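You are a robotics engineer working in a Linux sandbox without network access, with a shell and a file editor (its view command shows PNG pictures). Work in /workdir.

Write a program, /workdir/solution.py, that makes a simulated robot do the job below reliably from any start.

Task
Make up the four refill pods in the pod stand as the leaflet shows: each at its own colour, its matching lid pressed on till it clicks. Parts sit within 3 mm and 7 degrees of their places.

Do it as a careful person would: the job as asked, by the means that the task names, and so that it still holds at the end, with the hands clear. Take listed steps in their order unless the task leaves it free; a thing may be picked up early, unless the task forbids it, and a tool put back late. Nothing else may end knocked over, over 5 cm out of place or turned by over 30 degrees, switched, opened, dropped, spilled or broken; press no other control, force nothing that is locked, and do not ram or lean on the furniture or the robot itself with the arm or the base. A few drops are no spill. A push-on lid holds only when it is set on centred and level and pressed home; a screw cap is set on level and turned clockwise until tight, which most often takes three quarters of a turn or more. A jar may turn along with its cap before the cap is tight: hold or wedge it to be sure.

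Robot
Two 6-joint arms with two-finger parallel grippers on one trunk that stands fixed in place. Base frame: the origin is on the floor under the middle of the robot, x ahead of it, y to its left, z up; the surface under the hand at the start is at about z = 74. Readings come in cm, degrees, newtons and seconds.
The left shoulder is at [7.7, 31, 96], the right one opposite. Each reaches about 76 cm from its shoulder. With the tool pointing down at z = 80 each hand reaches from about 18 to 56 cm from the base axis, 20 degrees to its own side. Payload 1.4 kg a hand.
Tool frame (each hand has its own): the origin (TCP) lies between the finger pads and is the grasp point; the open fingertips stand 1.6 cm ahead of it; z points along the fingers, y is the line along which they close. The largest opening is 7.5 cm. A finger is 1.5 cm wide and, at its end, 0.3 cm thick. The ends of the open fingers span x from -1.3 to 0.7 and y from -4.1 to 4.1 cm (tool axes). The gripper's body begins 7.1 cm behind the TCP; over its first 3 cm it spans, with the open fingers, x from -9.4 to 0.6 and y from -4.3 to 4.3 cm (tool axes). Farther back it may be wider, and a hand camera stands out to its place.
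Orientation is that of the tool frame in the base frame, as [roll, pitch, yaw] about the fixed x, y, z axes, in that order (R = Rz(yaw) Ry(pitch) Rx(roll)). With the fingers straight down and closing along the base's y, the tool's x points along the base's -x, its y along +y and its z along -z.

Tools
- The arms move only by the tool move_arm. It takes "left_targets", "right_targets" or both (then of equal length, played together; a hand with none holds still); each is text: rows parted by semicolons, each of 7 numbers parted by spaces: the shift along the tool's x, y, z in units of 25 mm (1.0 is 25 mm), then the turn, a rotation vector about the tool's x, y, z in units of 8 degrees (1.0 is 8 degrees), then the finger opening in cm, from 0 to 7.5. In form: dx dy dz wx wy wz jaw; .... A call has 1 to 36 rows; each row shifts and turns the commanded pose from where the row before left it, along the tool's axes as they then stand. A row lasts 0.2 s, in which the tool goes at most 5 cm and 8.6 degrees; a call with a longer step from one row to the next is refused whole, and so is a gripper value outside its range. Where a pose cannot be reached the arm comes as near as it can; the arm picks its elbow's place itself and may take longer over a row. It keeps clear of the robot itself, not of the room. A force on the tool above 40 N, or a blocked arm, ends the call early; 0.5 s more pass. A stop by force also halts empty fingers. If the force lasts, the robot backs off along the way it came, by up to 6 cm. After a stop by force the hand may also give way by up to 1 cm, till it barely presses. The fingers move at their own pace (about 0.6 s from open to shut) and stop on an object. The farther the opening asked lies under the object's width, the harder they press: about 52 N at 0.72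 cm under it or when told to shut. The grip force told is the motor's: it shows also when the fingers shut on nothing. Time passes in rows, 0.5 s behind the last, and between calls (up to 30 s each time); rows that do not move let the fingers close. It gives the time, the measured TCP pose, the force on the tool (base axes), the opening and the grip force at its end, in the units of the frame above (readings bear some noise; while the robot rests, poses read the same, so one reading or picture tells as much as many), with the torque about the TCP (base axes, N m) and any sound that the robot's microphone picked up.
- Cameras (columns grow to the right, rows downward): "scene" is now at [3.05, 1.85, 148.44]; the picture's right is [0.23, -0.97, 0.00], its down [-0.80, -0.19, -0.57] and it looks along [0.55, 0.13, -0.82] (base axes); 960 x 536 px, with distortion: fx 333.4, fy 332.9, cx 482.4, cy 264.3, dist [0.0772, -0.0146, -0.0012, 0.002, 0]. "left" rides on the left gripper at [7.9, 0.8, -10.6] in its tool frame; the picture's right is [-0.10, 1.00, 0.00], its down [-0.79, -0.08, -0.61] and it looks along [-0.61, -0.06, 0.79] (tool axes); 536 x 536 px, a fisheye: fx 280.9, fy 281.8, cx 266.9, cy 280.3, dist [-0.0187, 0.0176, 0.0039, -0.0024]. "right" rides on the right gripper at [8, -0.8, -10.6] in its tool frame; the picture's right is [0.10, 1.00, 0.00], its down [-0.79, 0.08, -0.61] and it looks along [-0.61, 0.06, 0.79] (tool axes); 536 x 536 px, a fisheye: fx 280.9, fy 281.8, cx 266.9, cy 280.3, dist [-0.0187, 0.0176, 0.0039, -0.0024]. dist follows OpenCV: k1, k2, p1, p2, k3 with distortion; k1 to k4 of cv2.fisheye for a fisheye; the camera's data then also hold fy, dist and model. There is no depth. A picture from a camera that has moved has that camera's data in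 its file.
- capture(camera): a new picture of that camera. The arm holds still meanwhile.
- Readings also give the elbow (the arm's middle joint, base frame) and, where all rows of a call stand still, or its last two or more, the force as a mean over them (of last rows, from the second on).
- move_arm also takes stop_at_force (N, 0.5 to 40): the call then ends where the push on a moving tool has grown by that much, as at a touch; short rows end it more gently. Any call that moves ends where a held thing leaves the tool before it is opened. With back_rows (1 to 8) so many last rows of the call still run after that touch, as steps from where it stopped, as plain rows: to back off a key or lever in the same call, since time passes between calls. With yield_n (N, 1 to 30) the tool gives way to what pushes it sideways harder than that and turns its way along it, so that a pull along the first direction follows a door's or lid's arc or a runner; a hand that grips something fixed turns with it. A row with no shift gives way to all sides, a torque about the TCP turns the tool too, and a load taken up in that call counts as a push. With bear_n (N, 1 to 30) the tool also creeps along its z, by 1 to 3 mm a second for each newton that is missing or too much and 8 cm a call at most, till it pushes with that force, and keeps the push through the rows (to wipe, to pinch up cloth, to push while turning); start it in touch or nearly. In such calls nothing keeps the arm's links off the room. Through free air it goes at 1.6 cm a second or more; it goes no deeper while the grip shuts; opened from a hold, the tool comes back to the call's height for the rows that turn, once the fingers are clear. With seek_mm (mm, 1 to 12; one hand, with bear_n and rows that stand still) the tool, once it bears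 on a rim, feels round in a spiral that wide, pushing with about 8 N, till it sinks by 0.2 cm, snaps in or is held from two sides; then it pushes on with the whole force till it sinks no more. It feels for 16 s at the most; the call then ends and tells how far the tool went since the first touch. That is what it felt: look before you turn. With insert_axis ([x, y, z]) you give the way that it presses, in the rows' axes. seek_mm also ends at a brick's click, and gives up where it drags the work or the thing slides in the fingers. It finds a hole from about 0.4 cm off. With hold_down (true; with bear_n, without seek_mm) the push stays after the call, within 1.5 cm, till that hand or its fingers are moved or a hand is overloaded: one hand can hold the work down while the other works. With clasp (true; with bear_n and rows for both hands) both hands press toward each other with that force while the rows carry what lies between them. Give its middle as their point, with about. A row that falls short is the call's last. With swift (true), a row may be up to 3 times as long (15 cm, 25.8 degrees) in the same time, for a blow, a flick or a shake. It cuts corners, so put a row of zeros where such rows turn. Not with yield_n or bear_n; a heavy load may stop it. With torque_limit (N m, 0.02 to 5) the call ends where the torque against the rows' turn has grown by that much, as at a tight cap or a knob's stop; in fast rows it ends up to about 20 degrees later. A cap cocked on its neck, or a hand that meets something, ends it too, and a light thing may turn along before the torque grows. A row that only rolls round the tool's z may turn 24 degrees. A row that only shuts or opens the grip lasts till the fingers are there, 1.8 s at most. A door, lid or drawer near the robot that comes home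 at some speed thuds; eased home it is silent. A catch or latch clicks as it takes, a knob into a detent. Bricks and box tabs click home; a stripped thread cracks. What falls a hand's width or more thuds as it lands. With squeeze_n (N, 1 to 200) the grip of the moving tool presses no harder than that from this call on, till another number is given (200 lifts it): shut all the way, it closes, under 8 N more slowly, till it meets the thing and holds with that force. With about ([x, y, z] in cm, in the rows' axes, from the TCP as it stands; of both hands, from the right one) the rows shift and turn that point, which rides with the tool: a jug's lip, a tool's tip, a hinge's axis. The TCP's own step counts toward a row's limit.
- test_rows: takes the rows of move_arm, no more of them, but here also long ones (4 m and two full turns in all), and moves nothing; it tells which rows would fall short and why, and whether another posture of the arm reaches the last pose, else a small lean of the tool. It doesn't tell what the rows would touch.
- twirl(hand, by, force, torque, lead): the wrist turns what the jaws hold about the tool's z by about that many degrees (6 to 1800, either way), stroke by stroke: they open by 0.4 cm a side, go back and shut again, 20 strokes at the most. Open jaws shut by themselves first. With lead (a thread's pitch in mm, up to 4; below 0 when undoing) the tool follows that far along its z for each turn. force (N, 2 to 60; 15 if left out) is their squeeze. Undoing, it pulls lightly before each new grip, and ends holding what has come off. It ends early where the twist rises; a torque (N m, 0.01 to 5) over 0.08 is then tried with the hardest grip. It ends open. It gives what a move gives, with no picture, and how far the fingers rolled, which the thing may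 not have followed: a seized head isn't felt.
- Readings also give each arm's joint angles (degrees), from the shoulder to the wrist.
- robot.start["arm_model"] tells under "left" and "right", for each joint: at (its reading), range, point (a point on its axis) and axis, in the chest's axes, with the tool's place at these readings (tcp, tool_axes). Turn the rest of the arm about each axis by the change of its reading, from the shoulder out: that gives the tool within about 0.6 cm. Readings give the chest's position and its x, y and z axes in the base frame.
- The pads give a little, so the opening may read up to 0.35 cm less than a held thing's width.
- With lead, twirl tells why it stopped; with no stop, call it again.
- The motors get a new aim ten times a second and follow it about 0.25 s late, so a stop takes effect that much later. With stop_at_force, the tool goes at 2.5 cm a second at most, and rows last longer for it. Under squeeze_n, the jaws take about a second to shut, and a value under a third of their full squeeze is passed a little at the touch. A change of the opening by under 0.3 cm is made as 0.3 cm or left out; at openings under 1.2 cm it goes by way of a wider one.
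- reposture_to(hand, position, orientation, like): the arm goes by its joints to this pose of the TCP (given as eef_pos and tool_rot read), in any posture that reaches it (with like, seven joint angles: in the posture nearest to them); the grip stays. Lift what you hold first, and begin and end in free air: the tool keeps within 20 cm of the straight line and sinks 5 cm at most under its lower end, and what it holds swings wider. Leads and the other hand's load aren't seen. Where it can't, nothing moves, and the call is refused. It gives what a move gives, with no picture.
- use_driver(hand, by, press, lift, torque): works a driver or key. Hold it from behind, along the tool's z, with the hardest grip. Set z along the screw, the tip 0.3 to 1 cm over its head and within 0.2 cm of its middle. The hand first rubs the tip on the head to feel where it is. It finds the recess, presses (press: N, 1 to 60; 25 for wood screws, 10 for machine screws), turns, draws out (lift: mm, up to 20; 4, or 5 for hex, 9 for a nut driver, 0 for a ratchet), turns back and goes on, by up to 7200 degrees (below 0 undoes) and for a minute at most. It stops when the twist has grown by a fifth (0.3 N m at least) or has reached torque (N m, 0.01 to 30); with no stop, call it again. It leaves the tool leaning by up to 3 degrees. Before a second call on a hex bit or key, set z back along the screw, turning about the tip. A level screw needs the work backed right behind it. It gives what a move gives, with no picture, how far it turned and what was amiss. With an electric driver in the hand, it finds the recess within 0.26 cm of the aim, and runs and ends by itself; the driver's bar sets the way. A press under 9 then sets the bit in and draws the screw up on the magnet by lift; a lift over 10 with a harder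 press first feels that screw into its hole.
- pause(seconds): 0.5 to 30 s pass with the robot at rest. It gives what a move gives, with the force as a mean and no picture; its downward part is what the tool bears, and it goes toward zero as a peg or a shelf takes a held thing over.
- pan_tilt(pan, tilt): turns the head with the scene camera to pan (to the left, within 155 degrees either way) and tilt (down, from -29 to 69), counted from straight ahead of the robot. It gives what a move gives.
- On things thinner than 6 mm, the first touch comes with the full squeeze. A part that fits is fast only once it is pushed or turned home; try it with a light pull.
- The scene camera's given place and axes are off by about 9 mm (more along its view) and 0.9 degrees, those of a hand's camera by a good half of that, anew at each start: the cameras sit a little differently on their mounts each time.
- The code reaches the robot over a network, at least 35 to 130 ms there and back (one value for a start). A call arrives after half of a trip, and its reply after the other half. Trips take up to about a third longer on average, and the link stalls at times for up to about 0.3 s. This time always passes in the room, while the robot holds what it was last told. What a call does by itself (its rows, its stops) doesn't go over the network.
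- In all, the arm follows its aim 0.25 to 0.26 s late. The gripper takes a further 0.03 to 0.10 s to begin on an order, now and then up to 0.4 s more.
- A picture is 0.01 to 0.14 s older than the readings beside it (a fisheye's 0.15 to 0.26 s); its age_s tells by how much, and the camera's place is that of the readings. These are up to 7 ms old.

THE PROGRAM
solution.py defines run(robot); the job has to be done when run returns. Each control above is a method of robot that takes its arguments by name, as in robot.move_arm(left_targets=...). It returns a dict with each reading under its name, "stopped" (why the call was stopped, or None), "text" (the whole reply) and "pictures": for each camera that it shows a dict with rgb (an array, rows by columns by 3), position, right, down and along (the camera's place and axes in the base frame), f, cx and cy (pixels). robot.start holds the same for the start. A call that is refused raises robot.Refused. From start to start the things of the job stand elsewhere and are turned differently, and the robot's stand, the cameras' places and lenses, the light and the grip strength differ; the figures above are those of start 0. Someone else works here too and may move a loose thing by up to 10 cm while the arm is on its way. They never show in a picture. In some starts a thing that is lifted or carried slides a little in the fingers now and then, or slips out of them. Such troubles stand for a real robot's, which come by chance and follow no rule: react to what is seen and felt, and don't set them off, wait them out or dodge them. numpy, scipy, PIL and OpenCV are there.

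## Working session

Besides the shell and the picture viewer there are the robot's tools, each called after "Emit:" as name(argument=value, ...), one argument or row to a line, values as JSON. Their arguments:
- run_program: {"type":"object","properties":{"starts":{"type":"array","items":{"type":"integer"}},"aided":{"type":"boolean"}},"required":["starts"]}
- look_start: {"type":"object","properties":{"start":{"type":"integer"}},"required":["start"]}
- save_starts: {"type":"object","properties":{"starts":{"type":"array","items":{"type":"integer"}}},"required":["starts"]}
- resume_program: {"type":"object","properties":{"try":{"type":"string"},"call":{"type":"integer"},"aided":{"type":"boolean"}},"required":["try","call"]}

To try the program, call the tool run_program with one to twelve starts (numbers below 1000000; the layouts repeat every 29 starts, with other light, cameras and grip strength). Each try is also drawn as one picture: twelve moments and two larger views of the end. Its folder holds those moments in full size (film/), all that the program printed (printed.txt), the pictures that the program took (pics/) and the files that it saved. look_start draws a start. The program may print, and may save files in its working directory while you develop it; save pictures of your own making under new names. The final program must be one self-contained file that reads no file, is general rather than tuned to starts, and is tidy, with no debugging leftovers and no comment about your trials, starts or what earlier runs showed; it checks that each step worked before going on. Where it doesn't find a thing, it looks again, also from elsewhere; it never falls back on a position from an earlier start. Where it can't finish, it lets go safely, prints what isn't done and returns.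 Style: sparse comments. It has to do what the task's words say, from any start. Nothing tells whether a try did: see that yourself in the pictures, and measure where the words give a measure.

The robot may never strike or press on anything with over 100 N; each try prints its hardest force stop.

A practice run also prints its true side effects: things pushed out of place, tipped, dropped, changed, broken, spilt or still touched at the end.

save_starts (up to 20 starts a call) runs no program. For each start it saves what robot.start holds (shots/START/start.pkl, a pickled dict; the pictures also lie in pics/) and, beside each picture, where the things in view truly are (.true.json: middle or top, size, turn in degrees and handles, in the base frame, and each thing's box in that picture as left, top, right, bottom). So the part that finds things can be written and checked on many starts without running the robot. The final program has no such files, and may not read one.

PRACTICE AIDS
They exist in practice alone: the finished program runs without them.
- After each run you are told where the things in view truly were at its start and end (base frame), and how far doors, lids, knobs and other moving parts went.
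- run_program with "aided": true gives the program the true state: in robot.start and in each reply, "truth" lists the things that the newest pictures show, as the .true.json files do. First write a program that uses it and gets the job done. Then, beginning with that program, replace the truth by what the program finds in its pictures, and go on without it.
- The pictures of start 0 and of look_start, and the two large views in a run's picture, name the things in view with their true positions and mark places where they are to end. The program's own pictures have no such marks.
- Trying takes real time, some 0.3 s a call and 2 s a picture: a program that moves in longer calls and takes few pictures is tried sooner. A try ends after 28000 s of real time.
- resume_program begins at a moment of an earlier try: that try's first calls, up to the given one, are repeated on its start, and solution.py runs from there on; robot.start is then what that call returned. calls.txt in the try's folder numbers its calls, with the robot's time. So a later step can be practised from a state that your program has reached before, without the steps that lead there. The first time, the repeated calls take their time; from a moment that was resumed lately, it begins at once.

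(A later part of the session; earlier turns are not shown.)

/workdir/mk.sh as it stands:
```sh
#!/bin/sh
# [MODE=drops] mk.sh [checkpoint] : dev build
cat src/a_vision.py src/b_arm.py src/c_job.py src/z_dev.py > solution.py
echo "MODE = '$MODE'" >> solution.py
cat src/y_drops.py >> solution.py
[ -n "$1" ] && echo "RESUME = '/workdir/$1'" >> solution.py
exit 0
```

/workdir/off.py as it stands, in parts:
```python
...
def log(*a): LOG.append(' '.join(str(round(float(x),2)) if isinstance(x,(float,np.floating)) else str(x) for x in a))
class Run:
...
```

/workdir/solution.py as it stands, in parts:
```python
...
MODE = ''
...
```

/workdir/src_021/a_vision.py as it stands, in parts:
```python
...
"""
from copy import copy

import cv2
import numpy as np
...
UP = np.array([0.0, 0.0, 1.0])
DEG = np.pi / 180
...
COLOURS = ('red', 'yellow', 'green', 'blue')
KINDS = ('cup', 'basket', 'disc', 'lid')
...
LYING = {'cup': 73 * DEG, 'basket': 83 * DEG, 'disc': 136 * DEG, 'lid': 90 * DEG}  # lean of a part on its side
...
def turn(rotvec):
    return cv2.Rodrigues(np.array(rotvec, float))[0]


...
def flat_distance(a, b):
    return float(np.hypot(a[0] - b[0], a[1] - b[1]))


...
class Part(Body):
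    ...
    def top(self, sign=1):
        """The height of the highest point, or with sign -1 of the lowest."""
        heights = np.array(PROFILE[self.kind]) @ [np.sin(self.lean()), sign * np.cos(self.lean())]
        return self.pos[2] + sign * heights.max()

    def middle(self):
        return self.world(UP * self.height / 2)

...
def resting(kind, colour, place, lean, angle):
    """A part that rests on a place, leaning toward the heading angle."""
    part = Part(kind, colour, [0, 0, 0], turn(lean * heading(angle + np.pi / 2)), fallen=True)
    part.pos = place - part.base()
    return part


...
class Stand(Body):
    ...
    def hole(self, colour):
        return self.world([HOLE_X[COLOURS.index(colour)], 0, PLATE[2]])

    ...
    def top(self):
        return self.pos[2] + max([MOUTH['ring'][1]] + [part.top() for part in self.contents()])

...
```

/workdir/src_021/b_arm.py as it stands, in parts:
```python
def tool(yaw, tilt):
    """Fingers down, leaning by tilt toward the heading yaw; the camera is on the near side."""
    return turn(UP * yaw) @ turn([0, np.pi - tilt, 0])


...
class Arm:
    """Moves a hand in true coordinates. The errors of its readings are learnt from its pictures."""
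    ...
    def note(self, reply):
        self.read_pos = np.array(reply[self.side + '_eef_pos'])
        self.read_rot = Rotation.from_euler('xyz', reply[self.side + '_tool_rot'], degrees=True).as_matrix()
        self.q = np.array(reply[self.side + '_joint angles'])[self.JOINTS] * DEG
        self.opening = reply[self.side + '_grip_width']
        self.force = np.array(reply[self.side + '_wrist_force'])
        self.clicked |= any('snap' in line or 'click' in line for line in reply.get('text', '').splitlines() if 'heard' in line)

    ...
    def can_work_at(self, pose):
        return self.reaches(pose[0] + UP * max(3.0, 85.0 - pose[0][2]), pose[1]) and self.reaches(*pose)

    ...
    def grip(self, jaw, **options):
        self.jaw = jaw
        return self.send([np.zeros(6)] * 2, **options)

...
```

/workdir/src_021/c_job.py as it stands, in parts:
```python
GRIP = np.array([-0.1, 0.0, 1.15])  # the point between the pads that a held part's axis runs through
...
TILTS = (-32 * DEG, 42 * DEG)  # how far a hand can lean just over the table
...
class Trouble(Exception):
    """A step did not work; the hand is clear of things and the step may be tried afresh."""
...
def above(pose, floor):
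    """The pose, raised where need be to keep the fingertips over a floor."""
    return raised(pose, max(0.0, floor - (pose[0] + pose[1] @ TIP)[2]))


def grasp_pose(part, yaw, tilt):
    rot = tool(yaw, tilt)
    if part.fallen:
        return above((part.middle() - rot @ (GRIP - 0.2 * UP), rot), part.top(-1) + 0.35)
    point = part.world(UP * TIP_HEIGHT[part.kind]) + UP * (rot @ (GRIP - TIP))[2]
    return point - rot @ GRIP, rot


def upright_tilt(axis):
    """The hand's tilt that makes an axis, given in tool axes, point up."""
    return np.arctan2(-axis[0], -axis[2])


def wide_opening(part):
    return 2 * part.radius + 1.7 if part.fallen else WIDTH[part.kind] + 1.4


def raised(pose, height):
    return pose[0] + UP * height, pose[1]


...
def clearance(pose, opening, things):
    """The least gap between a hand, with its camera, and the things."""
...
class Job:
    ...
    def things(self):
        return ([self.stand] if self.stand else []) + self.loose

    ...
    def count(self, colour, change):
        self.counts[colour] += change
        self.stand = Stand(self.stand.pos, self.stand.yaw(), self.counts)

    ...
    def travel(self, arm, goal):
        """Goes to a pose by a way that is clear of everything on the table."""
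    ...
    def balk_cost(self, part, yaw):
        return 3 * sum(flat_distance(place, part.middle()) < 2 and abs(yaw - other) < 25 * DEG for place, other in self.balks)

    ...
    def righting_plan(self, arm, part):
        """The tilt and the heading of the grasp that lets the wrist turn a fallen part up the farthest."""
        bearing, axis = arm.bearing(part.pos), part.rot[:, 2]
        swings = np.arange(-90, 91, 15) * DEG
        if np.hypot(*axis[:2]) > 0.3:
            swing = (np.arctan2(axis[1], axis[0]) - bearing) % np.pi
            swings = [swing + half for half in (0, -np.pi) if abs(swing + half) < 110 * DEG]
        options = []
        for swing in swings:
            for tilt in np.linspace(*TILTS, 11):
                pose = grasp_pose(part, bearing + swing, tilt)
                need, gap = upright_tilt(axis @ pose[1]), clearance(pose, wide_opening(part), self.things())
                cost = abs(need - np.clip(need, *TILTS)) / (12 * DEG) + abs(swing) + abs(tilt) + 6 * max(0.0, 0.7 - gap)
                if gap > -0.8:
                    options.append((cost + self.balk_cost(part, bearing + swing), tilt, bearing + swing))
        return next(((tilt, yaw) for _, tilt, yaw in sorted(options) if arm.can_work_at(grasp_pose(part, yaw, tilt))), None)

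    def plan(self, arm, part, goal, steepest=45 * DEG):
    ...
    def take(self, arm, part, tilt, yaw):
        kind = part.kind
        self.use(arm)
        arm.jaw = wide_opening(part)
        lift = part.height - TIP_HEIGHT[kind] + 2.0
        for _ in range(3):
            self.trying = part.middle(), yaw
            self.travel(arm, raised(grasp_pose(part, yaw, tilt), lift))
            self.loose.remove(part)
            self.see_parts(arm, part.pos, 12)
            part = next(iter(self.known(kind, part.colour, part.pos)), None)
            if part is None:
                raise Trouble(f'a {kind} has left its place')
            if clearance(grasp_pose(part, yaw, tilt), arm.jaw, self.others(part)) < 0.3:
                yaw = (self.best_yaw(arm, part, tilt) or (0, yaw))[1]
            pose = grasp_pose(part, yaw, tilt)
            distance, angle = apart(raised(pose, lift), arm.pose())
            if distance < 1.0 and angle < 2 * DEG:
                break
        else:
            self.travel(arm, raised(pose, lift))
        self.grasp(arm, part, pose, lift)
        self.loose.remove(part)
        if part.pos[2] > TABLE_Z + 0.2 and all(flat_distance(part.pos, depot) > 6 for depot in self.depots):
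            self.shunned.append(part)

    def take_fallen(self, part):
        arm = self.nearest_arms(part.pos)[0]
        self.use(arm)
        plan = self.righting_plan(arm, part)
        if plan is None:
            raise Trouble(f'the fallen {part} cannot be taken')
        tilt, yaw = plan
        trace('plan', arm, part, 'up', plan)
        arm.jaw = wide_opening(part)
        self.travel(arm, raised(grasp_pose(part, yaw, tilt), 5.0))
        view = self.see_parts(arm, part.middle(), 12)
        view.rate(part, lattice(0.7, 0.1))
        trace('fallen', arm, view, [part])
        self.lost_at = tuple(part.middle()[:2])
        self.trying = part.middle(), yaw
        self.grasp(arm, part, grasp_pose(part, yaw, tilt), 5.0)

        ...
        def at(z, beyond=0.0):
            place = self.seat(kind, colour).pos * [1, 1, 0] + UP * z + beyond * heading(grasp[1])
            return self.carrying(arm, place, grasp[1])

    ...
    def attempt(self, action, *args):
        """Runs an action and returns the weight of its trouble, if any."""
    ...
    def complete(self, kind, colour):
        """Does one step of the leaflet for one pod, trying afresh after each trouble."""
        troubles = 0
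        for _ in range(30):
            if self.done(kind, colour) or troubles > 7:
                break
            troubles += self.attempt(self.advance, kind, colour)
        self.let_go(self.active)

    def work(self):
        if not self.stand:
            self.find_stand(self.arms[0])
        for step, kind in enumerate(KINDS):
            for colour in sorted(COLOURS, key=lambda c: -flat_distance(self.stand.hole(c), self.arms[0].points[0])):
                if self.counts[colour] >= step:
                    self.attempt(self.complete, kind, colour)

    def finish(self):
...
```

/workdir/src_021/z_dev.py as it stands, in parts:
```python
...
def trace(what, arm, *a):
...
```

```bash
cd /workdir && export OMP_NUM_THREADS=1 OPENBLAS_NUM_THREADS=1 && python - <<'E'
p='src/c_job.py'
s=open(p).read()
def rep(old,new,n=1):
    global s
    assert s.count(old)==n,(old,s.count(old))
    s=s.replace(old,new)
rep('''def grasp_pose(part, yaw, tilt):
    rot = tool(yaw, tilt)
    if part.fallen:
        return above((part.middle() - rot @ (GRIP - 0.2 * UP), rot), part.top(-1) + 0.35)
''','''def grasp_pose(part, yaw, tilt, roll=0.0):
    """The hand's pose on a part; roll is about the axis of one that lies."""
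    rot = turn(part.rot[:, 2] * roll) @ tool(yaw, tilt)
    if part.fallen:
        floor = part.top(-1) + 0.35 + abs(rot[2, 1]) * wide_opening(part) / 2
        return above((part.middle() - rot @ (GRIP - 0.2 * UP), rot), floor)
''')
rep('''        """The tilt and the heading of the grasp that lets the wrist turn a fallen part up the farthest."""
        bearing, axis = arm.bearing(part.pos), part.rot[:, 2]
        swings = np.arange(-90, 91, 15) * DEG
        if np.hypot(*axis[:2]) > 0.3:
            swing = (np.arctan2(axis[1], axis[0]) - bearing) % np.pi
            swings = [swing + half for half in (0, -np.pi) if abs(swing + half) < 110 * DEG]
        options = []
        for swing in swings:
            for tilt in np.linspace(*TILTS, 11):
                pose = grasp_pose(part, bearing + swing, tilt)
                need, gap = upright_tilt(axis @ pose[1]), clearance(pose, wide_opening(part), self.things())
                cost = abs(need - np.clip(need, *TILTS)) / (12 * DEG) + abs(swing) + abs(tilt) + 6 * max(0.0, 0.7 - gap)
                if gap > -0.8:
                    options.append((cost + self.balk_cost(part, bearing + swing), tilt, bearing + swing))
        return next(((tilt, yaw) for _, tilt, yaw in sorted(options) if arm.can_work_at(grasp_pose(part, yaw, tilt))), None)
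''','''        """Heading, tilt and roll of the grasp that lets the wrist turn a fallen part up the farthest."""
        bearing, axis = arm.bearing(part.pos), part.rot[:, 2]
        swings, rolls = np.arange(-90, 91, 15) * DEG, [0.0]
        if np.hypot(*axis[:2]) > 0.3:
            swing = (np.arctan2(axis[1], axis[0]) - bearing) % np.pi
            swings = [swing + half for half in (0, -np.pi) if abs(swing + half) < 110 * DEG]
            rolls = np.arange(-24, 25, 8) * DEG
        options = []
        for grasp in product(bearing + np.array(swings), np.linspace(*TILTS, 11), rolls):
            (yaw, tilt, roll), pose = grasp, grasp_pose(part, *grasp)
            need, gap = upright_tilt(axis @ pose[1]), clearance(pose, wide_opening(part), self.things())
            cost = abs(need - np.clip(need, *TILTS)) / (12 * DEG) + abs(yaw - bearing) + abs(tilt) + 10 * abs(roll)
            if gap > -0.8:
                options.append((cost + 6 * max(0.0, 0.7 - gap) + self.balk_cost(part, yaw), grasp))
        return next((grasp for _, grasp in sorted(options) if arm.can_work_at(grasp_pose(part, *grasp))), None)
''')
rep('''        plan = self.righting_plan(arm, part)
        if plan is None:
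            raise Trouble(f'the fallen {part} cannot be taken')
        tilt, yaw = plan
        trace('plan', arm, part, 'up', plan)
        arm.jaw = wide_opening(part)
        self.travel(arm, raised(grasp_pose(part, yaw, tilt), 5.0))
''','''        grasp = self.righting_plan(arm, part)
        if grasp is None:
            raise Trouble(f'the fallen {part} cannot be taken')
        trace('plan', arm, part, 'up roll %d' % (grasp[2] / DEG), grasp[1::-1])
        arm.jaw = wide_opening(part)
        self.travel(arm, raised(grasp_pose(part, *grasp), 5.0))
''')
rep('''        self.trying = part.middle(), yaw
        self.grasp(arm, part, grasp_pose(part, yaw, tilt), 5.0)
''','''        self.trying = part.middle(), grasp[0]
        self.grasp(arm, part, grasp_pose(part, *grasp), 5.0)
''')
rep('''        for step, kind in enumerate(KINDS):
            for colour in sorted(COLOURS, key=lambda c: -flat_distance(self.stand.hole(c), self.arms[0].points[0])):
                if self.counts[colour] >= step:
                    self.attempt(self.complete, kind, colour)
''','''        # What failed gets further turns, as the table grows emptier.
        for kind in 2 * KINDS:
            for colour in 2 * sorted(COLOURS, key=lambda c: -flat_distance(self.stand.hole(c), self.arms[0].points[0])):
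                if self.counts[colour] >= KINDS.index(kind):
                    self.attempt(self.complete, kind, colour)
''')
rep("troubles > 7:","troubles > 4:")
open(p,'w').write(s)
p='src/a_vision.py'
s=open(p).read()
rep("from copy import copy\n","from copy import copy\nfrom itertools import product\n")
open(p,'w').write(s)
E
cat >> src/y_drops.py <<'E'


if MODE.startswith('slips'):
    _grasp, _send, _release = Job.grasp, Arm.send, Job.release
    SLIP = {'rng': None, 'left': 4, 'in': None}

    def _grasp_hook(self, arm, part, pose, lift):
        _grasp(self, arm, part, pose, lift)
        SLIP['rng'] = rng = SLIP['rng'] or np.random.default_rng(int(abs(pose[0][0]) * 1000) + int(MODE[5:] or 0))
        SLIP['in'] = None
        if SLIP['left'] and not part.fallen and rng.random() < 0.24:
            SLIP['in'] = int(rng.integers(3, 9) if rng.random() < 0.55 else rng.integers(9, 24))

    def _send_hook(self, rows, **options):
        k = SLIP['in']
        if k is None or not self.held or len(rows) < 6:
            return _send(self, rows, **options)
        k = min(k, len(rows) - 2)
        SLIP['in'], SLIP['left'] = None, SLIP['left'] - 1
        w = self.opening + 0.6
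        text = ';'.join(' '.join('%.5f' % v for v in (*row, self.jaw if i < k else w)) for i, row in enumerate(rows[:k + 2]))
        self.note(self.robot.move_arm(**{self.side + '_targets': text}))
        log('#%d' % REC.n, 'HARNESS DROP', str(self.held), 'row', k, 'of', len(rows), self.pose()[0])
        reply = dict(self.grip(0.0))
        reply['stopped'] = 'the held thing left the tool'
        return reply

    def _release_hook(self, arm):
        SLIP['in'] = None
        _release(self, arm)

    Job.grasp, Arm.send, Job.release = _grasp_hook, _send_hook, _release_hook
E
./mk.sh; timeout 550 python - <<'E'
from off import *
import time
r=Run('021_start36')
for n in (109,185):
    job,arm=r.at(n)
    part=resting('basket',None,np.array([55.3,42.3,74.4]),LYING['basket'],-75*DEG)
    t=time.time(); g=job.righting_plan(arm,part); print(n,g and np.array(g)/DEG,time.time()-t, [str(p)+str(p.pos) for p in job.loose])
E
```

```text
109 [105.  42.   8.] 0.23380565643310547 ['basket[49.64 45.59 74.4 ]', 'basket[55.53 37.79 74.4 ]', 'basket[47.12 31.05 74.4 ]']
185 [-75. -32.   8.] 0.36773252487182617 []
```

```bash
cd /workdir && MODE=slips ./mk.sh && tail -3 solution.py
```

```text
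        _release(self, arm)

    Job.grasp, Arm.send, Job.release = _grasp_hook, _send_hook, _release_hook
```

Emit:
run_program(
  starts=[41,43,46,47,48,50,55,56,58,59,60,61],
  aided=true,
)

```text
start 41: the program ran to its end; ended at 4264 s after 1285 calls; force stops 0; side effects: none; picture: runs/022_start41/film.png
truly, at the start (base frame, cm): pod stand middle [47.9, 13.8, 75.8], turned -56.0 degrees; pod cup middle [52.1, 36.8, 76.1], turned 5.0 degrees; coffee basket middle [43.1, 51.2, 76.3], turned 5.0 degrees; spreader disc middle [43.5, -7.1, 75.0], turned 0.0 degrees; pod cup middle [42.4, 58.8, 76.1], turned 5.0 degrees; coffee basket middle [44.6, 36.1, 76.3], turned 5.0 degrees; spreader disc middle [43.5, -22.3, 75.0], turned 0.0 degrees; pod cup middle [43.8, 43.6, 76.1], turned 5.0 degrees; coffee basket middle [49.9, 59.5, 76.3], turned 5.0 degrees; spreader disc middle [51.1, -14.7, 75.0], turned 0.0 degrees; pod cup middle [50.7, 51.9, 76.1], turned 5.0 degrees; coffee basket middle [51.4, 44.4, 76.3], turned 5.0 degrees; spreader disc middle [51.1, -29.9, 75.0], turned 0.0 degrees; pod lid middle [43.5, -29.9, 75.6], turned 0.0 degrees; pod lid middle [50.7, -8.5, 75.6], turned -107.0 degrees; pod lid middle [43.5, -14.7, 75.6], turned 0.0 degrees
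truly, at the end (base frame, cm): pod stand middle [47.9, 13.8, 75.8], turned -56.0 degrees; pod cup middle [41.3, 23.5, 77.7], turned -14.0 degrees; coffee basket middle [19.8, 5.9, 75.7], turned 30.0 degrees; pod cup middle [45.8, 17.1, 77.7], turned -52.0 degrees; coffee basket middle [29.8, 5.8, 75.7], turned 121.0 degrees; spreader disc middle [43.5, -22.3, 75.0], turned 0.0 degrees; pod cup middle [50.2, 10.6, 77.7], turned -36.0 degrees; pod cup middle [54.5, 4.1, 77.7], turned -48.0 degrees; spreader disc middle [51.1, -29.9, 75.0], turned 0.0 degrees; pod lid middle [43.5, -29.9, 75.6], turned 0.0 degrees; pod lid middle [50.7, -8.5, 75.6], turned -107.0 degrees; pod lid middle [50.2, 10.6, 80.0], turned 56.0 degrees; pod lid middle [54.5, 4.1, 80.0], turned 53.0 degrees; pod tray middle [47.2, 47.8, 74.6], turned -85.0 degrees; pod lid tray middle [47.3, -18.5, 74.6], turned -90.0 degrees
Trouble: the yellow cup slipped out of the hand
Trouble: the basket slipped out of the hand
Trouble: the basket slipped out of the hand
Trouble: a basket has left its place
Trouble: the basket slipped out of the hand
Trouble: the left hand did not get to its place
Trouble: the left hand did not get to its place
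Trouble: the left hand did not get to its place
Trouble: the left hand did not get to its place
Trouble: the left hand did not get to its place
Trouble: the left hand did not get to its place
Trouble: the left hand did not get to its place
Trouble: the left hand did not get to its place
Trouble: the left hand did not get to its place
Trouble: the left hand did not get to its place
Trouble: the left hand did not get to its place
Trouble: the left hand did not get to its place
Trouble: the left hand did not get to its place
Trouble: the left hand did not get to its place
Trouble: the left hand did not get to its place
Trouble: the left hand did not get to its place
Trouble: the left hand did not get to its place
Trouble: the disc slipped out of the hand
Trouble: the grasp of the disc missed
Trouble: the left hand did not get to its place
Trouble: the left hand did not get to its place
Trouble: the left hand did not get to its place
Trouble: the left hand did not get to its place
Trouble: the left hand did not get to its place
Trouble: the left hand did not get to its place
Trouble: the left hand did not get to its place
Trouble: the left hand did not get to its place
Trouble: the left hand did not get to its place
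Trouble: the left hand did not get to its place
Trouble: the left hand did not get to its place
Trouble: the left hand did not get to its place
Trouble: the left hand did not get to its place
Trouble: the left hand did not get to its place
Trouble: the left hand did not get to its place
Trouble: the left hand did not get to its place
Trouble: the left hand did not get to its place
Trouble: the left hand did not get to its place
Trouble: the left hand did not get to its place
Trouble: the left hand did not get to its place
red pod: not done: basket, disc, lid
yellow pod: not done: basket, disc, lid
green pod: made up, lid clicked
blue pod: made up, lid clicked

start 43: the program ran to its end; ended at 890 s after 506 calls; force stops 0; side effects: none; picture: runs/022_start43/film.png
truly, at the start (base frame, cm): pod stand middle [48.5, 19.3, 75.8], turned 61.0 degrees; pod cup middle [50.2, 42.9, 76.1], turned -5.0 degrees; coffee basket middle [44.0, 58.8, 76.3], turned -5.0 degrees; spreader disc middle [43.5, -2.1, 75.0], turned 0.0 degrees; pod cup middle [44.7, 66.3, 76.1], turned -5.0 degrees; coffee basket middle [42.6, 43.6, 76.3], turned -5.0 degrees; spreader disc middle [43.5, -17.3, 75.0], turned 0.0 degrees; pod cup middle [43.3, 51.2, 76.1], turned -5.0 degrees; coffee basket middle [52.3, 65.6, 76.3], turned -5.0 degrees; spreader disc middle [51.1, -9.7, 75.0], turned 0.0 degrees; pod cup middle [51.6, 58.1, 76.1], turned -5.0 degrees; coffee basket middle [52.1, 51.0, 76.3], turned 20.0 degrees; spreader disc middle [51.1, -24.9, 75.0], turned 0.0 degrees; pod lid middle [43.5, -24.9, 75.6], turned 0.0 degrees; pod lid middle [52.0, -3.0, 75.6], turned 106.0 degrees; pod lid middle [43.5, -9.7, 75.6], turned 0.0 degrees
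truly, at the end (base frame, cm): pod stand middle [48.5, 19.3, 75.8], turned 61.0 degrees; pod cup middle [42.8, 9.0, 77.7], turned -52.0 degrees; pod cup middle [46.6, 15.9, 77.7], turned -69.0 degrees; coffee basket middle [42.8, 9.0, 78.2], turned -56.0 degrees; pod cup middle [50.3, 22.7, 77.7], turned -47.0 degrees; pod cup middle [54.1, 29.6, 77.7], turned -36.0 degrees; spreader disc middle [42.7, 8.9, 80.1], turned 40.0 degrees; pod lid middle [42.8, 9.0, 80.0], turned 38.0 degrees; pod lid middle [46.6, 15.9, 80.0], turned 151.0 degrees; pod lid middle [50.3, 22.7, 80.0], turned 39.0 degrees; pod lid middle [54.1, 29.6, 80.0], turned 83.0 degrees; pod tray middle [47.4, 54.6, 74.6], turned -95.0 degrees; pod lid tray middle [47.3, -13.5, 74.6], turned -90.0 degrees
Trouble: the basket slipped out of the hand
Trouble: the grasp of the basket missed
Trouble: a basket has left its place
Trouble: the disc slipped out of the hand
Trouble: the disc slipped out of the hand
Trouble: the green lid slipped out of the hand
red pod: made up, lid clicked
yellow pod: made up, lid clicked
green pod: made up, lid clicked
blue pod: made up, lid clicked

start 46: the program ran to its end; ended at 9204 s after 3568 calls; force stops 0; side effects: none; picture: runs/022_start46/film.png
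truly, at the start (base frame, cm): pod stand middle [45.6, 17.2, 75.8], turned 146.0 degrees; pod cup middle [54.0, 40.6, 76.1], turned 8.0 degrees; coffee basket middle [46.2, 52.8, 76.3], turned 20.0 degrees; spreader disc middle [39.2, -0.1, 74.6], turned 48.0 degrees; pod cup middle [43.4, 62.1, 76.1], turned 8.0 degrees; coffee basket middle [46.5, 39.6, 76.3], turned 8.0 degrees; spreader disc middle [43.5, -22.3, 75.0], turned 0.0 degrees; pod cup middle [44.2, 45.9, 76.1], turned 89.0 degrees; coffee basket middle [50.9, 63.2, 76.3], turned 8.0 degrees; spreader disc middle [51.1, -14.7, 75.0], turned 0.0 degrees; pod cup middle [51.9, 55.7, 76.1], turned 8.0 degrees; coffee basket middle [53.0, 48.1, 76.3], turned 8.0 degrees; spreader disc middle [51.1, -29.9, 75.0], turned 0.0 degrees; pod lid middle [43.5, -29.9, 75.6], turned 0.0 degrees; pod lid middle [51.1, -7.1, 75.6], turned 0.0 degrees; pod lid middle [43.5, -14.7, 75.6], turned 0.0 degrees
truly, at the end (base frame, cm): pod stand middle [45.6, 17.2, 75.8], turned 146.0 degrees; pod cup middle [55.3, 10.6, 77.7], turned -25.0 degrees; pod cup middle [48.9, 15.0, 77.7], turned -53.0 degrees; coffee basket middle [35.9, 23.7, 78.2], turned -17.0 degrees; pod cup middle [42.4, 19.3, 77.7], turned 49.0 degrees; spreader disc middle [34.1, -19.0, 74.8], turned -36.0 degrees; pod cup middle [35.9, 23.7, 77.7], turned -32.0 degrees; pod lid middle [55.3, 10.6, 80.0], turned 71.0 degrees; pod lid middle [48.9, 15.0, 80.1], turned 47.0 degrees; pod lid middle [42.4, 19.3, 80.0], turned 56.0 degrees; pod lid middle [52.0, -22.5, 75.6], turned -2.0 degrees; pod lid tray middle [48.6, -18.6, 74.6], turned -92.0 degrees; pod tray middle [48.7, 51.4, 74.6], turned -82.0 degrees
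Trouble: the basket slipped out of the hand
Trouble: a disc has left its place
Trouble: the disc slipped out of the hand
Trouble: the disc slipped out of the hand
Trouble: the red lid slipped out of the hand
Trouble: a lid has left its place
Trouble: a disc has left its place
Trouble: a disc has left its place
Trouble: the fingers did not get round the disc
Trouble: the fingers did not get round the disc
Trouble: the fingers did not get round the disc
Trouble: a lid has left its place
Trouble: a lid has left its place
red pod: made up, lid clicked
yellow pod: made up, lid clicked
green pod: made up, lid clicked
blue pod: not done: disc, lid

start 47: the program ran to its end; ended at 2990 s after 1399 calls; force stops 1, the hardest at 40 N; side effects: none; picture: runs/022_start47/film.png
truly, at the start (base frame, cm): pod stand middle [43.6, 17.1, 75.8], turned 168.0 degrees; pod cup middle [55.6, 39.2, 76.1], turned 3.0 degrees; coffee basket middle [47.2, 54.0, 76.3], turned 3.0 degrees; spreader disc middle [48.6, -8.2, 75.0], turned -44.0 degrees; pod cup middle [46.8, 61.6, 76.1], turned 3.0 degrees; coffee basket middle [48.0, 38.9, 76.3], turned 3.0 degrees; spreader disc middle [46.7, -22.6, 75.0], turned -1.0 degrees; pod cup middle [47.6, 46.4, 76.1], turned 3.0 degrees; coffee basket middle [54.4, 62.0, 76.3], turned 3.0 degrees; spreader disc middle [54.5, -15.2, 75.0], turned -1.0 degrees; pod cup middle [54.8, 54.4, 76.1], turned 3.0 degrees; coffee basket middle [55.2, 46.8, 76.3], turned 3.0 degrees; spreader disc middle [54.1, -30.3, 75.0], turned -1.0 degrees; pod lid middle [46.5, -30.2, 75.6], turned -1.0 degrees; pod lid middle [54.7, -7.6, 75.6], turned -1.0 degrees; pod lid middle [47.6, -16.3, 75.6], turned 173.0 degrees
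truly, at the end (base frame, cm): pod stand middle [43.6, 17.1, 75.8], turned 168.0 degrees; pod cup middle [55.1, 14.7, 77.7], turned -26.0 degrees; coffee basket middle [22.2, 3.9, 75.9], turned -101.0 degrees; pod cup middle [47.5, 16.3, 77.7], turned -55.0 degrees; coffee basket middle [32.1, 19.6, 78.2], turned -26.0 degrees; spreader disc middle [32.1, 19.6, 80.1], turned 77.0 degrees; pod cup middle [39.8, 18.0, 77.7], turned -38.0 degrees; pod cup middle [32.2, 19.6, 77.7], turned -47.0 degrees; spreader disc middle [54.4, -30.3, 75.0], turned -3.0 degrees; pod lid middle [55.0, 14.7, 80.1], turned 77.0 degrees; pod lid middle [47.5, 16.3, 80.0], turned 50.0 degrees; pod lid middle [48.1, -16.2, 75.6], turned 172.0 degrees; pod lid middle [32.9, 8.1, 75.2], turned -106.0 degrees; pod tray middle [51.2, 50.4, 74.6], turned -87.0 degrees; pod lid tray middle [51.1, -18.7, 74.6], turned -93.0 degrees
Trouble: the basket slipped out of the hand
Trouble: the left hand did not get to its place
Trouble: the left hand did not get to its place
Trouble: the left hand did not get to its place
Trouble: the left hand did not get to its place
Trouble: the left hand did not get to its place
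Trouble: the left hand did not get to its place
Trouble: the left hand did not get to its place
Trouble: the left hand did not get to its place
Trouble: the left hand did not get to its place
Trouble: the grasp of the basket missed
Trouble: the disc slipped out of the hand
Trouble: the disc slipped out of the hand
Trouble: the blue lid slipped out of the hand
Trouble: a lid has left its place
Trouble: the fingers did not get round the blue lid
Trouble: the lid did not sit right
Trouble: the lid did not sit right
Trouble: the lid did not sit right
Trouble: the lid did not sit right
Trouble: the lid did not sit right
Trouble: the lid did not sit right
Trouble: the lid did not sit right
Trouble: the left hand did not get to its place
Trouble: the left hand did not get to its place
Trouble: the left hand did not get to its place
Trouble: the left hand did not get to its place
Trouble: the left hand did not get to its place
Trouble: the left hand did not get to its place
Trouble: the left hand did not get to its place
Trouble: the left hand did not get to its place
Trouble: the left hand did not get to its place
Trouble: the left hand did not get to its place
Trouble: the lid did not sit right
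Trouble: the blue lid did not go in
Trouble: the lid did not sit right
Trouble: the blue lid did not go in
Trouble: the lid did not sit right
Trouble: the lid did not sit right
Trouble: the lid did not sit right
Trouble: the lid did not sit right
Trouble: the lid did not sit right
Trouble: the lid did not sit right
red pod: made up, lid clicked
yellow pod: made up, lid clicked
green pod: not done: basket, disc, lid
blue pod: not done: lid

start 48: the program ran to its end; ended at 937 s after 552 calls; force stops 0; side effects: none; picture: runs/022_start48/film.png
truly, at the start (base frame, cm): pod stand middle [44.7, 21.5, 75.8], turned -10.0 degrees; pod cup middle [47.8, 40.5, 76.1], turned -12.0 degrees; coffee basket middle [43.6, 56.9, 76.3], turned -12.0 degrees; spreader disc middle [43.5, -7.1, 75.0], turned 0.0 degrees; pod cup middle [45.2, 64.4, 76.1], turned -12.0 degrees; coffee basket middle [40.4, 42.1, 76.3], turned -12.0 degrees; spreader disc middle [43.5, -22.3, 75.0], turned 0.0 degrees; pod cup middle [42.0, 49.5, 76.1], turned -12.0 degrees; coffee basket middle [52.6, 62.8, 76.3], turned -12.0 degrees; spreader disc middle [50.3, -13.9, 75.0], turned 59.0 degrees; pod cup middle [51.0, 55.3, 76.1], turned -12.0 degrees; coffee basket middle [50.2, 48.8, 76.3], turned 78.0 degrees; spreader disc middle [51.1, -29.9, 75.0], turned 0.0 degrees; pod lid middle [43.5, -29.9, 75.6], turned 0.0 degrees; pod lid middle [51.1, -7.1, 75.6], turned 0.0 degrees; pod lid middle [43.5, -14.7, 75.6], turned 0.0 degrees
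truly, at the end (base frame, cm): pod stand middle [44.7, 21.5, 75.8], turned -10.0 degrees; pod cup middle [33.2, 23.6, 77.7], turned 26.0 degrees; pod cup middle [40.9, 22.2, 77.7], turned -64.0 degrees; pod cup middle [48.6, 20.8, 77.7], turned -55.0 degrees; pod cup middle [56.3, 19.5, 77.7], turned -52.0 degrees; pod lid middle [33.2, 23.6, 80.0], turned 86.0 degrees; pod lid middle [40.9, 22.2, 80.0], turned 61.0 degrees; pod lid middle [48.6, 20.8, 80.0], turned 66.0 degrees; pod lid middle [56.3, 19.5, 80.0], turned 48.0 degrees; pod tray middle [46.5, 52.4, 74.6], turned -102.0 degrees; pod lid tray middle [47.3, -18.5, 74.6], turned -90.0 degrees
Trouble: the green cup slipped out of the hand
Trouble: the red cup slipped out of the hand
Trouble: the red cup slipped out of the hand
Trouble: the grasp of the red cup missed
Trouble: the basket slipped out of the hand
Trouble: a basket has left its place
Trouble: the blue lid has caught on the rim
red pod: made up, lid clicked
yellow pod: made up, lid clicked
green pod: made up, lid clicked
blue pod: made up, lid clicked

start 50: the program ran to its end; ended at 1181 s after 593 calls; force stops 0; side effects: none; picture: runs/022_start50/film.png
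truly, at the start (base frame, cm): pod stand middle [43.2, 14.6, 75.8], turned 128.0 degrees; pod cup middle [55.1, 41.3, 76.1], turned 1.0 degrees; coffee basket middle [45.9, 55.8, 76.3], turned -179.0 degrees; spreader disc middle [43.5, -7.1, 75.0], turned 0.0 degrees; pod cup middle [47.0, 63.9, 76.1], turned 1.0 degrees; coffee basket middle [47.5, 41.1, 76.3], turned 1.0 degrees; spreader disc middle [43.5, -22.3, 75.0], turned 0.0 degrees; pod cup middle [47.3, 48.7, 76.1], turned 1.0 degrees; coffee basket middle [54.6, 64.1, 76.3], turned 1.0 degrees; spreader disc middle [51.1, -14.7, 75.0], turned 0.0 degrees; pod cup middle [54.7, 56.5, 76.1], turned 1.0 degrees; coffee basket middle [54.9, 48.9, 76.3], turned 1.0 degrees; spreader disc middle [51.1, -29.9, 75.0], turned 0.0 degrees; pod lid middle [43.5, -29.9, 75.6], turned 0.0 degrees; pod lid middle [51.1, -7.1, 75.6], turned 0.0 degrees; pod lid middle [43.5, -14.7, 75.6], turned 0.0 degrees
truly, at the end (base frame, cm): pod stand middle [43.2, 14.6, 75.8], turned 128.0 degrees; pod cup middle [50.5, 5.4, 77.7], turned -38.0 degrees; pod cup middle [45.6, 11.5, 77.7], turned -21.0 degrees; pod cup middle [40.8, 17.6, 77.7], turned -43.0 degrees; pod cup middle [36.0, 23.8, 77.7], turned -40.0 degrees; pod lid middle [50.5, 5.4, 80.0], turned 66.0 degrees; pod lid middle [45.6, 11.5, 80.0], turned 45.0 degrees; pod lid middle [40.8, 17.6, 80.1], turned 54.0 degrees; pod lid middle [36.0, 23.8, 80.0], turned 70.0 degrees; pod lid tray middle [47.3, -18.5, 74.6], turned -90.0 degrees; pod tray middle [51.0, 52.7, 74.6], turned -89.0 degrees
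Trouble: the grasp of the yellow cup missed
Trouble: the basket slipped out of the hand
Trouble: the basket slipped out of the hand
Trouble: the disc slipped out of the hand
Trouble: the disc slipped out of the hand
Trouble: the disc slipped out of the hand
red pod: made up, lid clicked
yellow pod: made up, lid clicked
green pod: made up, lid clicked
blue pod: made up, lid clicked

start 55: the program ran to its end; ended at 759 s after 422 calls; force stops 0; side effects: none; picture: runs/022_start55/film.png
truly, at the start (base frame, cm): pod stand middle [40.6, 6.4, 75.8], turned -1.0 degrees; pod cup middle [53.6, 31.6, 76.1], turned 2.0 degrees; coffee basket middle [45.6, 46.6, 76.3], turned 2.0 degrees; spreader disc middle [43.5, -12.1, 75.0], turned 0.0 degrees; pod cup middle [45.3, 54.2, 76.1], turned 2.0 degrees; coffee basket middle [46.0, 31.4, 76.3], turned 2.0 degrees; spreader disc middle [43.5, -27.3, 75.0], turned 0.0 degrees; pod cup middle [45.8, 39.0, 76.1], turned 2.0 degrees; coffee basket middle [52.9, 54.4, 76.3], turned 2.0 degrees; spreader disc middle [51.1, -19.7, 75.0], turned 0.0 degrees; pod cup middle [53.2, 46.8, 76.1], turned 2.0 degrees; coffee basket middle [53.4, 39.2, 76.3], turned 2.0 degrees; spreader disc middle [51.1, -34.9, 75.0], turned 0.0 degrees; pod lid middle [43.5, -34.9, 75.6], turned 0.0 degrees; pod lid middle [51.1, -12.1, 75.6], turned 0.0 degrees; pod lid middle [43.5, -19.7, 75.6], turned 0.0 degrees
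truly, at the end (base frame, cm): pod stand middle [40.6, 6.4, 75.8], turned -1.0 degrees; pod cup middle [29.0, 6.6, 77.7], turned -46.0 degrees; coffee basket middle [36.9, 6.5, 78.2], turned -59.0 degrees; pod cup middle [36.8, 6.5, 77.7], turned -68.0 degrees; coffee basket middle [29.1, 6.5, 78.2], turned -46.0 degrees; spreader disc middle [29.1, 6.4, 80.1], turned 53.0 degrees; pod cup middle [44.6, 6.3, 77.7], turned -45.0 degrees; pod cup middle [52.3, 6.3, 77.7], turned -44.0 degrees; spreader disc middle [36.9, 6.4, 80.1], turned 54.0 degrees; pod lid middle [29.0, 6.6, 80.0], turned 65.0 degrees; pod lid middle [36.8, 6.5, 80.0], turned 27.0 degrees; pod lid middle [44.6, 6.3, 80.0], turned 27.0 degrees; pod lid middle [52.3, 6.3, 80.0], turned 37.0 degrees; pod lid tray middle [47.3, -23.5, 74.6], turned -90.0 degrees; pod tray middle [49.5, 42.9, 74.6], turned -88.0 degrees
Trouble: the green cup slipped out of the hand
Trouble: the disc did not go in
Trouble: the disc slipped out of the hand
Trouble: the grasp of the disc missed
Trouble: the green lid slipped out of the hand
Trouble: the grasp of the green lid missed
red pod: made up, lid clicked
yellow pod: made up, lid clicked
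green pod: made up, lid clicked
blue pod: made up, lid clicked

start 56: the program ran to its end; ended at 1128 s after 563 calls; force stops 0; side effects: none; picture: runs/022_start56/film.png
truly, at the start (base frame, cm): pod stand middle [40.6, 3.9, 75.8], turned -159.0 degrees; pod cup middle [52.8, 30.8, 76.1], turned 15.0 degrees; coffee basket middle [41.2, 42.1, 76.3], turned -114.0 degrees; spreader disc middle [41.7, -17.9, 75.0], turned -135.0 degrees; pod cup middle [39.4, 50.7, 76.1], turned 15.0 degrees; coffee basket middle [45.5, 28.8, 76.3], turned 15.0 degrees; spreader disc middle [43.5, -32.3, 75.0], turned 0.0 degrees; pod cup middle [43.5, 36.1, 76.1], turned 15.0 degrees; coffee basket middle [46.7, 52.8, 76.3], turned 15.0 degrees; spreader disc middle [51.1, -24.7, 75.0], turned 0.0 degrees; pod cup middle [48.8, 45.5, 76.1], turned 15.0 degrees; coffee basket middle [52.2, 40.0, 76.3], turned 178.0 degrees; spreader disc middle [51.1, -39.9, 75.0], turned 0.0 degrees; pod lid middle [43.5, -39.9, 75.6], turned 0.0 degrees; pod lid middle [51.1, -17.1, 75.6], turned 0.0 degrees; pod lid middle [43.5, -24.7, 75.6], turned 0.0 degrees
truly, at the end (base frame, cm): pod stand middle [40.6, 3.9, 75.8], turned -159.0 degrees; pod cup middle [51.5, 8.2, 77.7], turned -10.0 degrees; pod cup middle [44.3, 5.3, 77.7], turned -51.0 degrees; coffee basket middle [44.3, 5.4, 78.2], turned -17.0 degrees; spreader disc middle [37.1, 2.5, 80.1], turned 48.0 degrees; pod cup middle [37.0, 2.5, 77.7], turned 23.0 degrees; spreader disc middle [44.3, 5.3, 80.1], turned 34.0 degrees; pod cup middle [29.7, -0.3, 77.7], turned -57.0 degrees; coffee basket middle [37.0, 2.6, 78.2], turned -68.0 degrees; pod lid middle [51.5, 8.2, 80.0], turned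 79.0 degrees; pod lid middle [44.3, 5.3, 80.0], turned 25.0 degrees; pod lid middle [37.0, 2.5, 80.0], turned 35.0 degrees; pod lid middle [29.7, -0.3, 80.0], turned 52.0 degrees; pod tray middle [46.1, 40.8, 74.6], turned -75.0 degrees; pod lid tray middle [46.2, -26.9, 74.6], turned -90.0 degrees
Trouble: the green cup slipped out of the hand
Trouble: the basket slipped out of the hand
Trouble: the basket slipped out of the hand
Trouble: the basket slipped out of the hand
Trouble: the disc slipped out of the hand
Trouble: the grasp of the disc missed
red pod: made up, lid clicked
yellow pod: made up, lid clicked
green pod: made up, lid clicked
blue pod: made up, lid clicked

start 58: the program ran to its end; ended at 1146 s after 585 calls; force stops 0; side effects: none; picture: runs/022_start58/film.png
truly, at the start (base frame, cm): pod stand middle [48.1, 19.7, 75.8], turned 172.0 degrees; pod cup middle [57.4, 43.5, 76.1], turned 8.0 degrees; coffee basket middle [46.9, 56.2, 76.3], turned 162.0 degrees; spreader disc middle [47.3, -2.0, 75.0], turned -21.0 degrees; pod cup middle [46.8, 65.1, 76.1], turned 8.0 degrees; coffee basket middle [49.9, 42.5, 76.3], turned 8.0 degrees; spreader disc middle [48.5, -17.3, 75.0], turned 0.0 degrees; pod cup middle [48.9, 50.0, 76.1], turned 8.0 degrees; coffee basket middle [54.4, 66.1, 76.3], turned 8.0 degrees; spreader disc middle [56.1, -9.7, 75.0], turned 0.0 degrees; pod cup middle [55.4, 58.6, 76.1], turned 8.0 degrees; coffee basket middle [56.4, 51.0, 76.3], turned 8.0 degrees; spreader disc middle [56.1, -24.9, 75.0], turned 0.0 degrees; pod lid middle [48.5, -24.9, 75.6], turned 0.0 degrees; pod lid middle [56.1, -2.1, 75.6], turned 0.0 degrees; pod lid middle [48.5, -9.7, 75.6], turned 0.0 degrees
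truly, at the end (base frame, cm): pod stand middle [48.1, 19.7, 75.8], turned 172.0 degrees; pod cup middle [59.7, 18.1, 77.7], turned -18.0 degrees; pod cup middle [52.0, 19.2, 77.7], turned -51.0 degrees; pod cup middle [44.3, 20.2, 77.7], turned -30.0 degrees; pod cup middle [36.5, 21.3, 77.7], turned 1.0 degrees; pod lid middle [59.7, 18.1, 80.0], turned 76.0 degrees; pod lid middle [52.0, 19.2, 80.0], turned 55.0 degrees; pod lid middle [44.3, 20.2, 80.0], turned 59.0 degrees; pod lid middle [36.5, 21.3, 80.0], turned 67.0 degrees; pod tray middle [52.2, 54.4, 74.6], turned -83.0 degrees; pod lid tray middle [52.3, -13.5, 74.6], turned -90.0 degrees
Trouble: the blue cup slipped out of the hand
Trouble: the basket slipped out of the hand
Trouble: the basket slipped out of the hand
Trouble: the basket slipped out of the hand
Trouble: the basket slipped out of the hand
Trouble: the grasp of the basket missed
Trouble: the basket slipped out of the hand
Trouble: the grasp of the basket missed
red pod: made up, lid clicked
yellow pod: made up, lid clicked
green pod: made up, lid clicked
blue pod: made up, lid clicked

start 59: the program ran to its end; ended at 883 s after 509 calls; force stops 0; side effects: none; picture: runs/022_start59/film.png
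truly, at the start (base frame, cm): pod stand middle [48.7, 20.0, 75.8], turned -76.0 degrees; pod cup middle [54.0, 45.7, 76.1], turned 0.0 degrees; coffee basket middle [46.3, 60.9, 76.3], turned 0.0 degrees; spreader disc middle [43.5, -2.1, 75.0], turned 0.0 degrees; pod cup middle [46.3, 68.5, 76.1], turned 0.0 degrees; coffee basket middle [46.4, 45.7, 76.3], turned 0.0 degrees; spreader disc middle [43.5, -17.3, 75.0], turned 0.0 degrees; pod cup middle [46.4, 53.3, 76.1], turned 0.0 degrees; coffee basket middle [53.9, 68.5, 76.3], turned 0.0 degrees; spreader disc middle [51.1, -9.7, 75.0], turned 0.0 degrees; pod cup middle [53.9, 60.9, 76.1], turned 0.0 degrees; coffee basket middle [54.0, 53.3, 76.3], turned 0.0 degrees; spreader disc middle [51.1, -24.9, 75.0], turned 0.0 degrees; pod lid middle [43.5, -24.9, 75.6], turned 0.0 degrees; pod lid middle [51.1, -2.1, 75.6], turned 0.0 degrees; pod lid middle [43.5, -9.7, 75.6], turned 0.0 degrees
truly, at the end (base frame, cm): pod stand middle [48.7, 20.0, 75.8], turned -76.0 degrees; pod cup middle [45.9, 31.3, 77.7], turned -8.0 degrees; pod cup middle [47.7, 23.8, 77.7], turned 177.0 degrees; pod cup middle [49.7, 16.2, 77.7], turned -49.0 degrees; pod cup middle [51.6, 8.6, 77.7], turned -55.0 degrees; pod lid middle [45.9, 31.3, 80.0], turned 91.0 degrees; pod lid middle [47.7, 23.8, 80.0], turned 57.0 degrees; pod lid middle [49.7, 16.2, 80.0], turned 27.0 degrees; pod lid middle [51.6, 8.6, 80.0], turned 57.0 degrees; pod lid tray middle [47.3, -13.5, 74.6], turned -90.0 degrees; pod tray middle [50.1, 57.1, 74.6], turned -90.0 degrees
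Trouble: the green cup slipped out of the hand
Trouble: the yellow cup slipped out of the hand
Trouble: the yellow cup slipped out of the hand
Trouble: the red cup slipped out of the hand
red pod: made up, lid clicked
yellow pod: made up, lid clicked
green pod: made up, lid clicked
blue pod: made up, lid clicked

start 60: the program ran to its end; ended at 975 s after 536 calls; force stops 0; side effects: none; picture: runs/022_start60/film.png
truly, at the start (base frame, cm): pod stand middle [42.2, 15.7, 75.8], turned 98.0 degrees; pod cup middle [51.4, 40.0, 76.1], turned -2.0 degrees; coffee basket middle [42.9, 55.2, 76.3], turned -14.0 degrees; spreader disc middle [44.2, -6.8, 75.0], turned 174.0 degrees; pod cup middle [44.6, 63.0, 76.1], turned -2.0 degrees; coffee basket middle [43.8, 40.3, 76.3], turned -2.0 degrees; spreader disc middle [43.8, -22.2, 75.0], turned 3.0 degrees; pod cup middle [44.1, 47.9, 76.1], turned -2.0 degrees; coffee basket middle [52.2, 62.8, 76.3], turned -2.0 degrees; spreader disc middle [51.0, -14.2, 75.0], turned 3.0 degrees; pod cup middle [51.9, 55.2, 76.1], turned -2.0 degrees; coffee basket middle [51.7, 47.6, 76.3], turned -2.0 degrees; spreader disc middle [51.8, -29.4, 75.0], turned 3.0 degrees; pod lid middle [44.2, -29.8, 75.6], turned 3.0 degrees; pod lid middle [50.6, -6.6, 75.6], turned 3.0 degrees; pod lid middle [43.4, -14.6, 75.6], turned 3.0 degrees
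truly, at the end (base frame, cm): pod stand middle [42.2, 15.7, 75.8], turned 98.0 degrees; pod cup middle [43.9, 4.2, 77.7], turned -56.0 degrees; pod cup middle [42.8, 11.9, 77.7], turned -69.0 degrees; pod cup middle [41.6, 19.6, 77.7], turned -46.0 degrees; pod cup middle [40.4, 27.3, 77.7], turned -16.0 degrees; pod lid middle [44.0, 4.2, 80.1], turned 44.0 degrees; pod lid middle [42.8, 11.9, 80.0], turned 24.0 degrees; pod lid middle [41.6, 19.6, 80.0], turned 63.0 degrees; pod lid middle [40.4, 27.3, 80.0], turned 86.0 degrees; pod lid tray middle [47.4, -18.2, 74.6], turned -87.0 degrees; pod tray middle [48.1, 51.5, 74.6], turned -92.0 degrees
Trouble: a cup has left its place
Trouble: the blue cup slipped out of the hand
Trouble: the blue cup slipped out of the hand
Trouble: the basket slipped out of the hand
Trouble: the basket slipped out of the hand
Trouble: the grasp of the basket missed
Trouble: the grasp of the basket missed
red pod: made up, lid clicked
yellow pod: made up, lid clicked
green pod: made up, lid clicked
blue pod: made up, lid clicked

start 61: the program ran to its end; ended at 950 s after 502 calls; force stops 0; side effects: none; picture: runs/022_start61/film.png
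truly, at the start (base frame, cm): pod stand middle [47.6, 14.9, 75.8], turned -99.0 degrees; pod cup middle [59.8, 41.3, 76.1], turned 12.0 degrees; coffee basket middle [49.2, 54.6, 76.3], turned 12.0 degrees; spreader disc middle [48.5, -7.1, 75.0], turned 0.0 degrees; pod cup middle [47.6, 62.0, 76.1], turned 12.0 degrees; coffee basket middle [52.4, 39.7, 76.3], turned 12.0 degrees; spreader disc middle [48.5, -22.3, 75.0], turned 0.0 degrees; pod cup middle [50.8, 47.2, 76.1], turned 12.0 degrees; coffee basket middle [55.1, 63.6, 76.3], turned 12.0 degrees; spreader disc middle [57.3, -14.9, 75.0], turned -132.0 degrees; pod cup middle [56.6, 56.2, 76.1], turned 12.0 degrees; coffee basket middle [58.2, 48.8, 76.3], turned 12.0 degrees; spreader disc middle [56.1, -29.9, 75.0], turned 0.0 degrees; pod lid middle [48.5, -29.9, 75.6], turned 0.0 degrees; pod lid middle [56.1, -7.1, 75.6], turned 0.0 degrees; pod lid middle [48.5, -14.7, 75.6], turned 0.0 degrees
truly, at the end (base frame, cm): pod stand middle [47.6, 14.9, 75.8], turned -99.0 degrees; pod cup middle [49.4, 26.4, 77.7], turned -9.0 degrees; pod cup middle [48.3, 18.8, 77.7], turned -79.0 degrees; pod cup middle [47.0, 11.1, 77.7], turned -34.0 degrees; pod cup middle [45.8, 3.4, 77.7], turned -48.0 degrees; pod lid middle [49.4, 26.4, 80.0], turned 123.0 degrees; pod lid middle [48.3, 18.8, 80.0], turned 88.0 degrees; pod lid middle [47.0, 11.1, 80.0], turned 87.0 degrees; pod lid middle [45.8, 3.4, 80.0], turned 28.0 degrees; pod lid tray middle [52.3, -18.5, 74.6], turned -90.0 degrees; pod tray middle [53.7, 51.7, 74.6], turned -78.0 degrees
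Trouble: the red cup slipped out of the hand
Trouble: the basket slipped out of the hand
Trouble: the grasp of the basket missed
Trouble: the grasp of the basket missed
Trouble: the basket slipped out of the hand
Trouble: the disc slipped out of the hand
Trouble: a disc has left its place
red pod: made up, lid clicked
yellow pod: made up, lid clicked
green pod: made up, lid clicked
blue pod: made up, lid clicked
```

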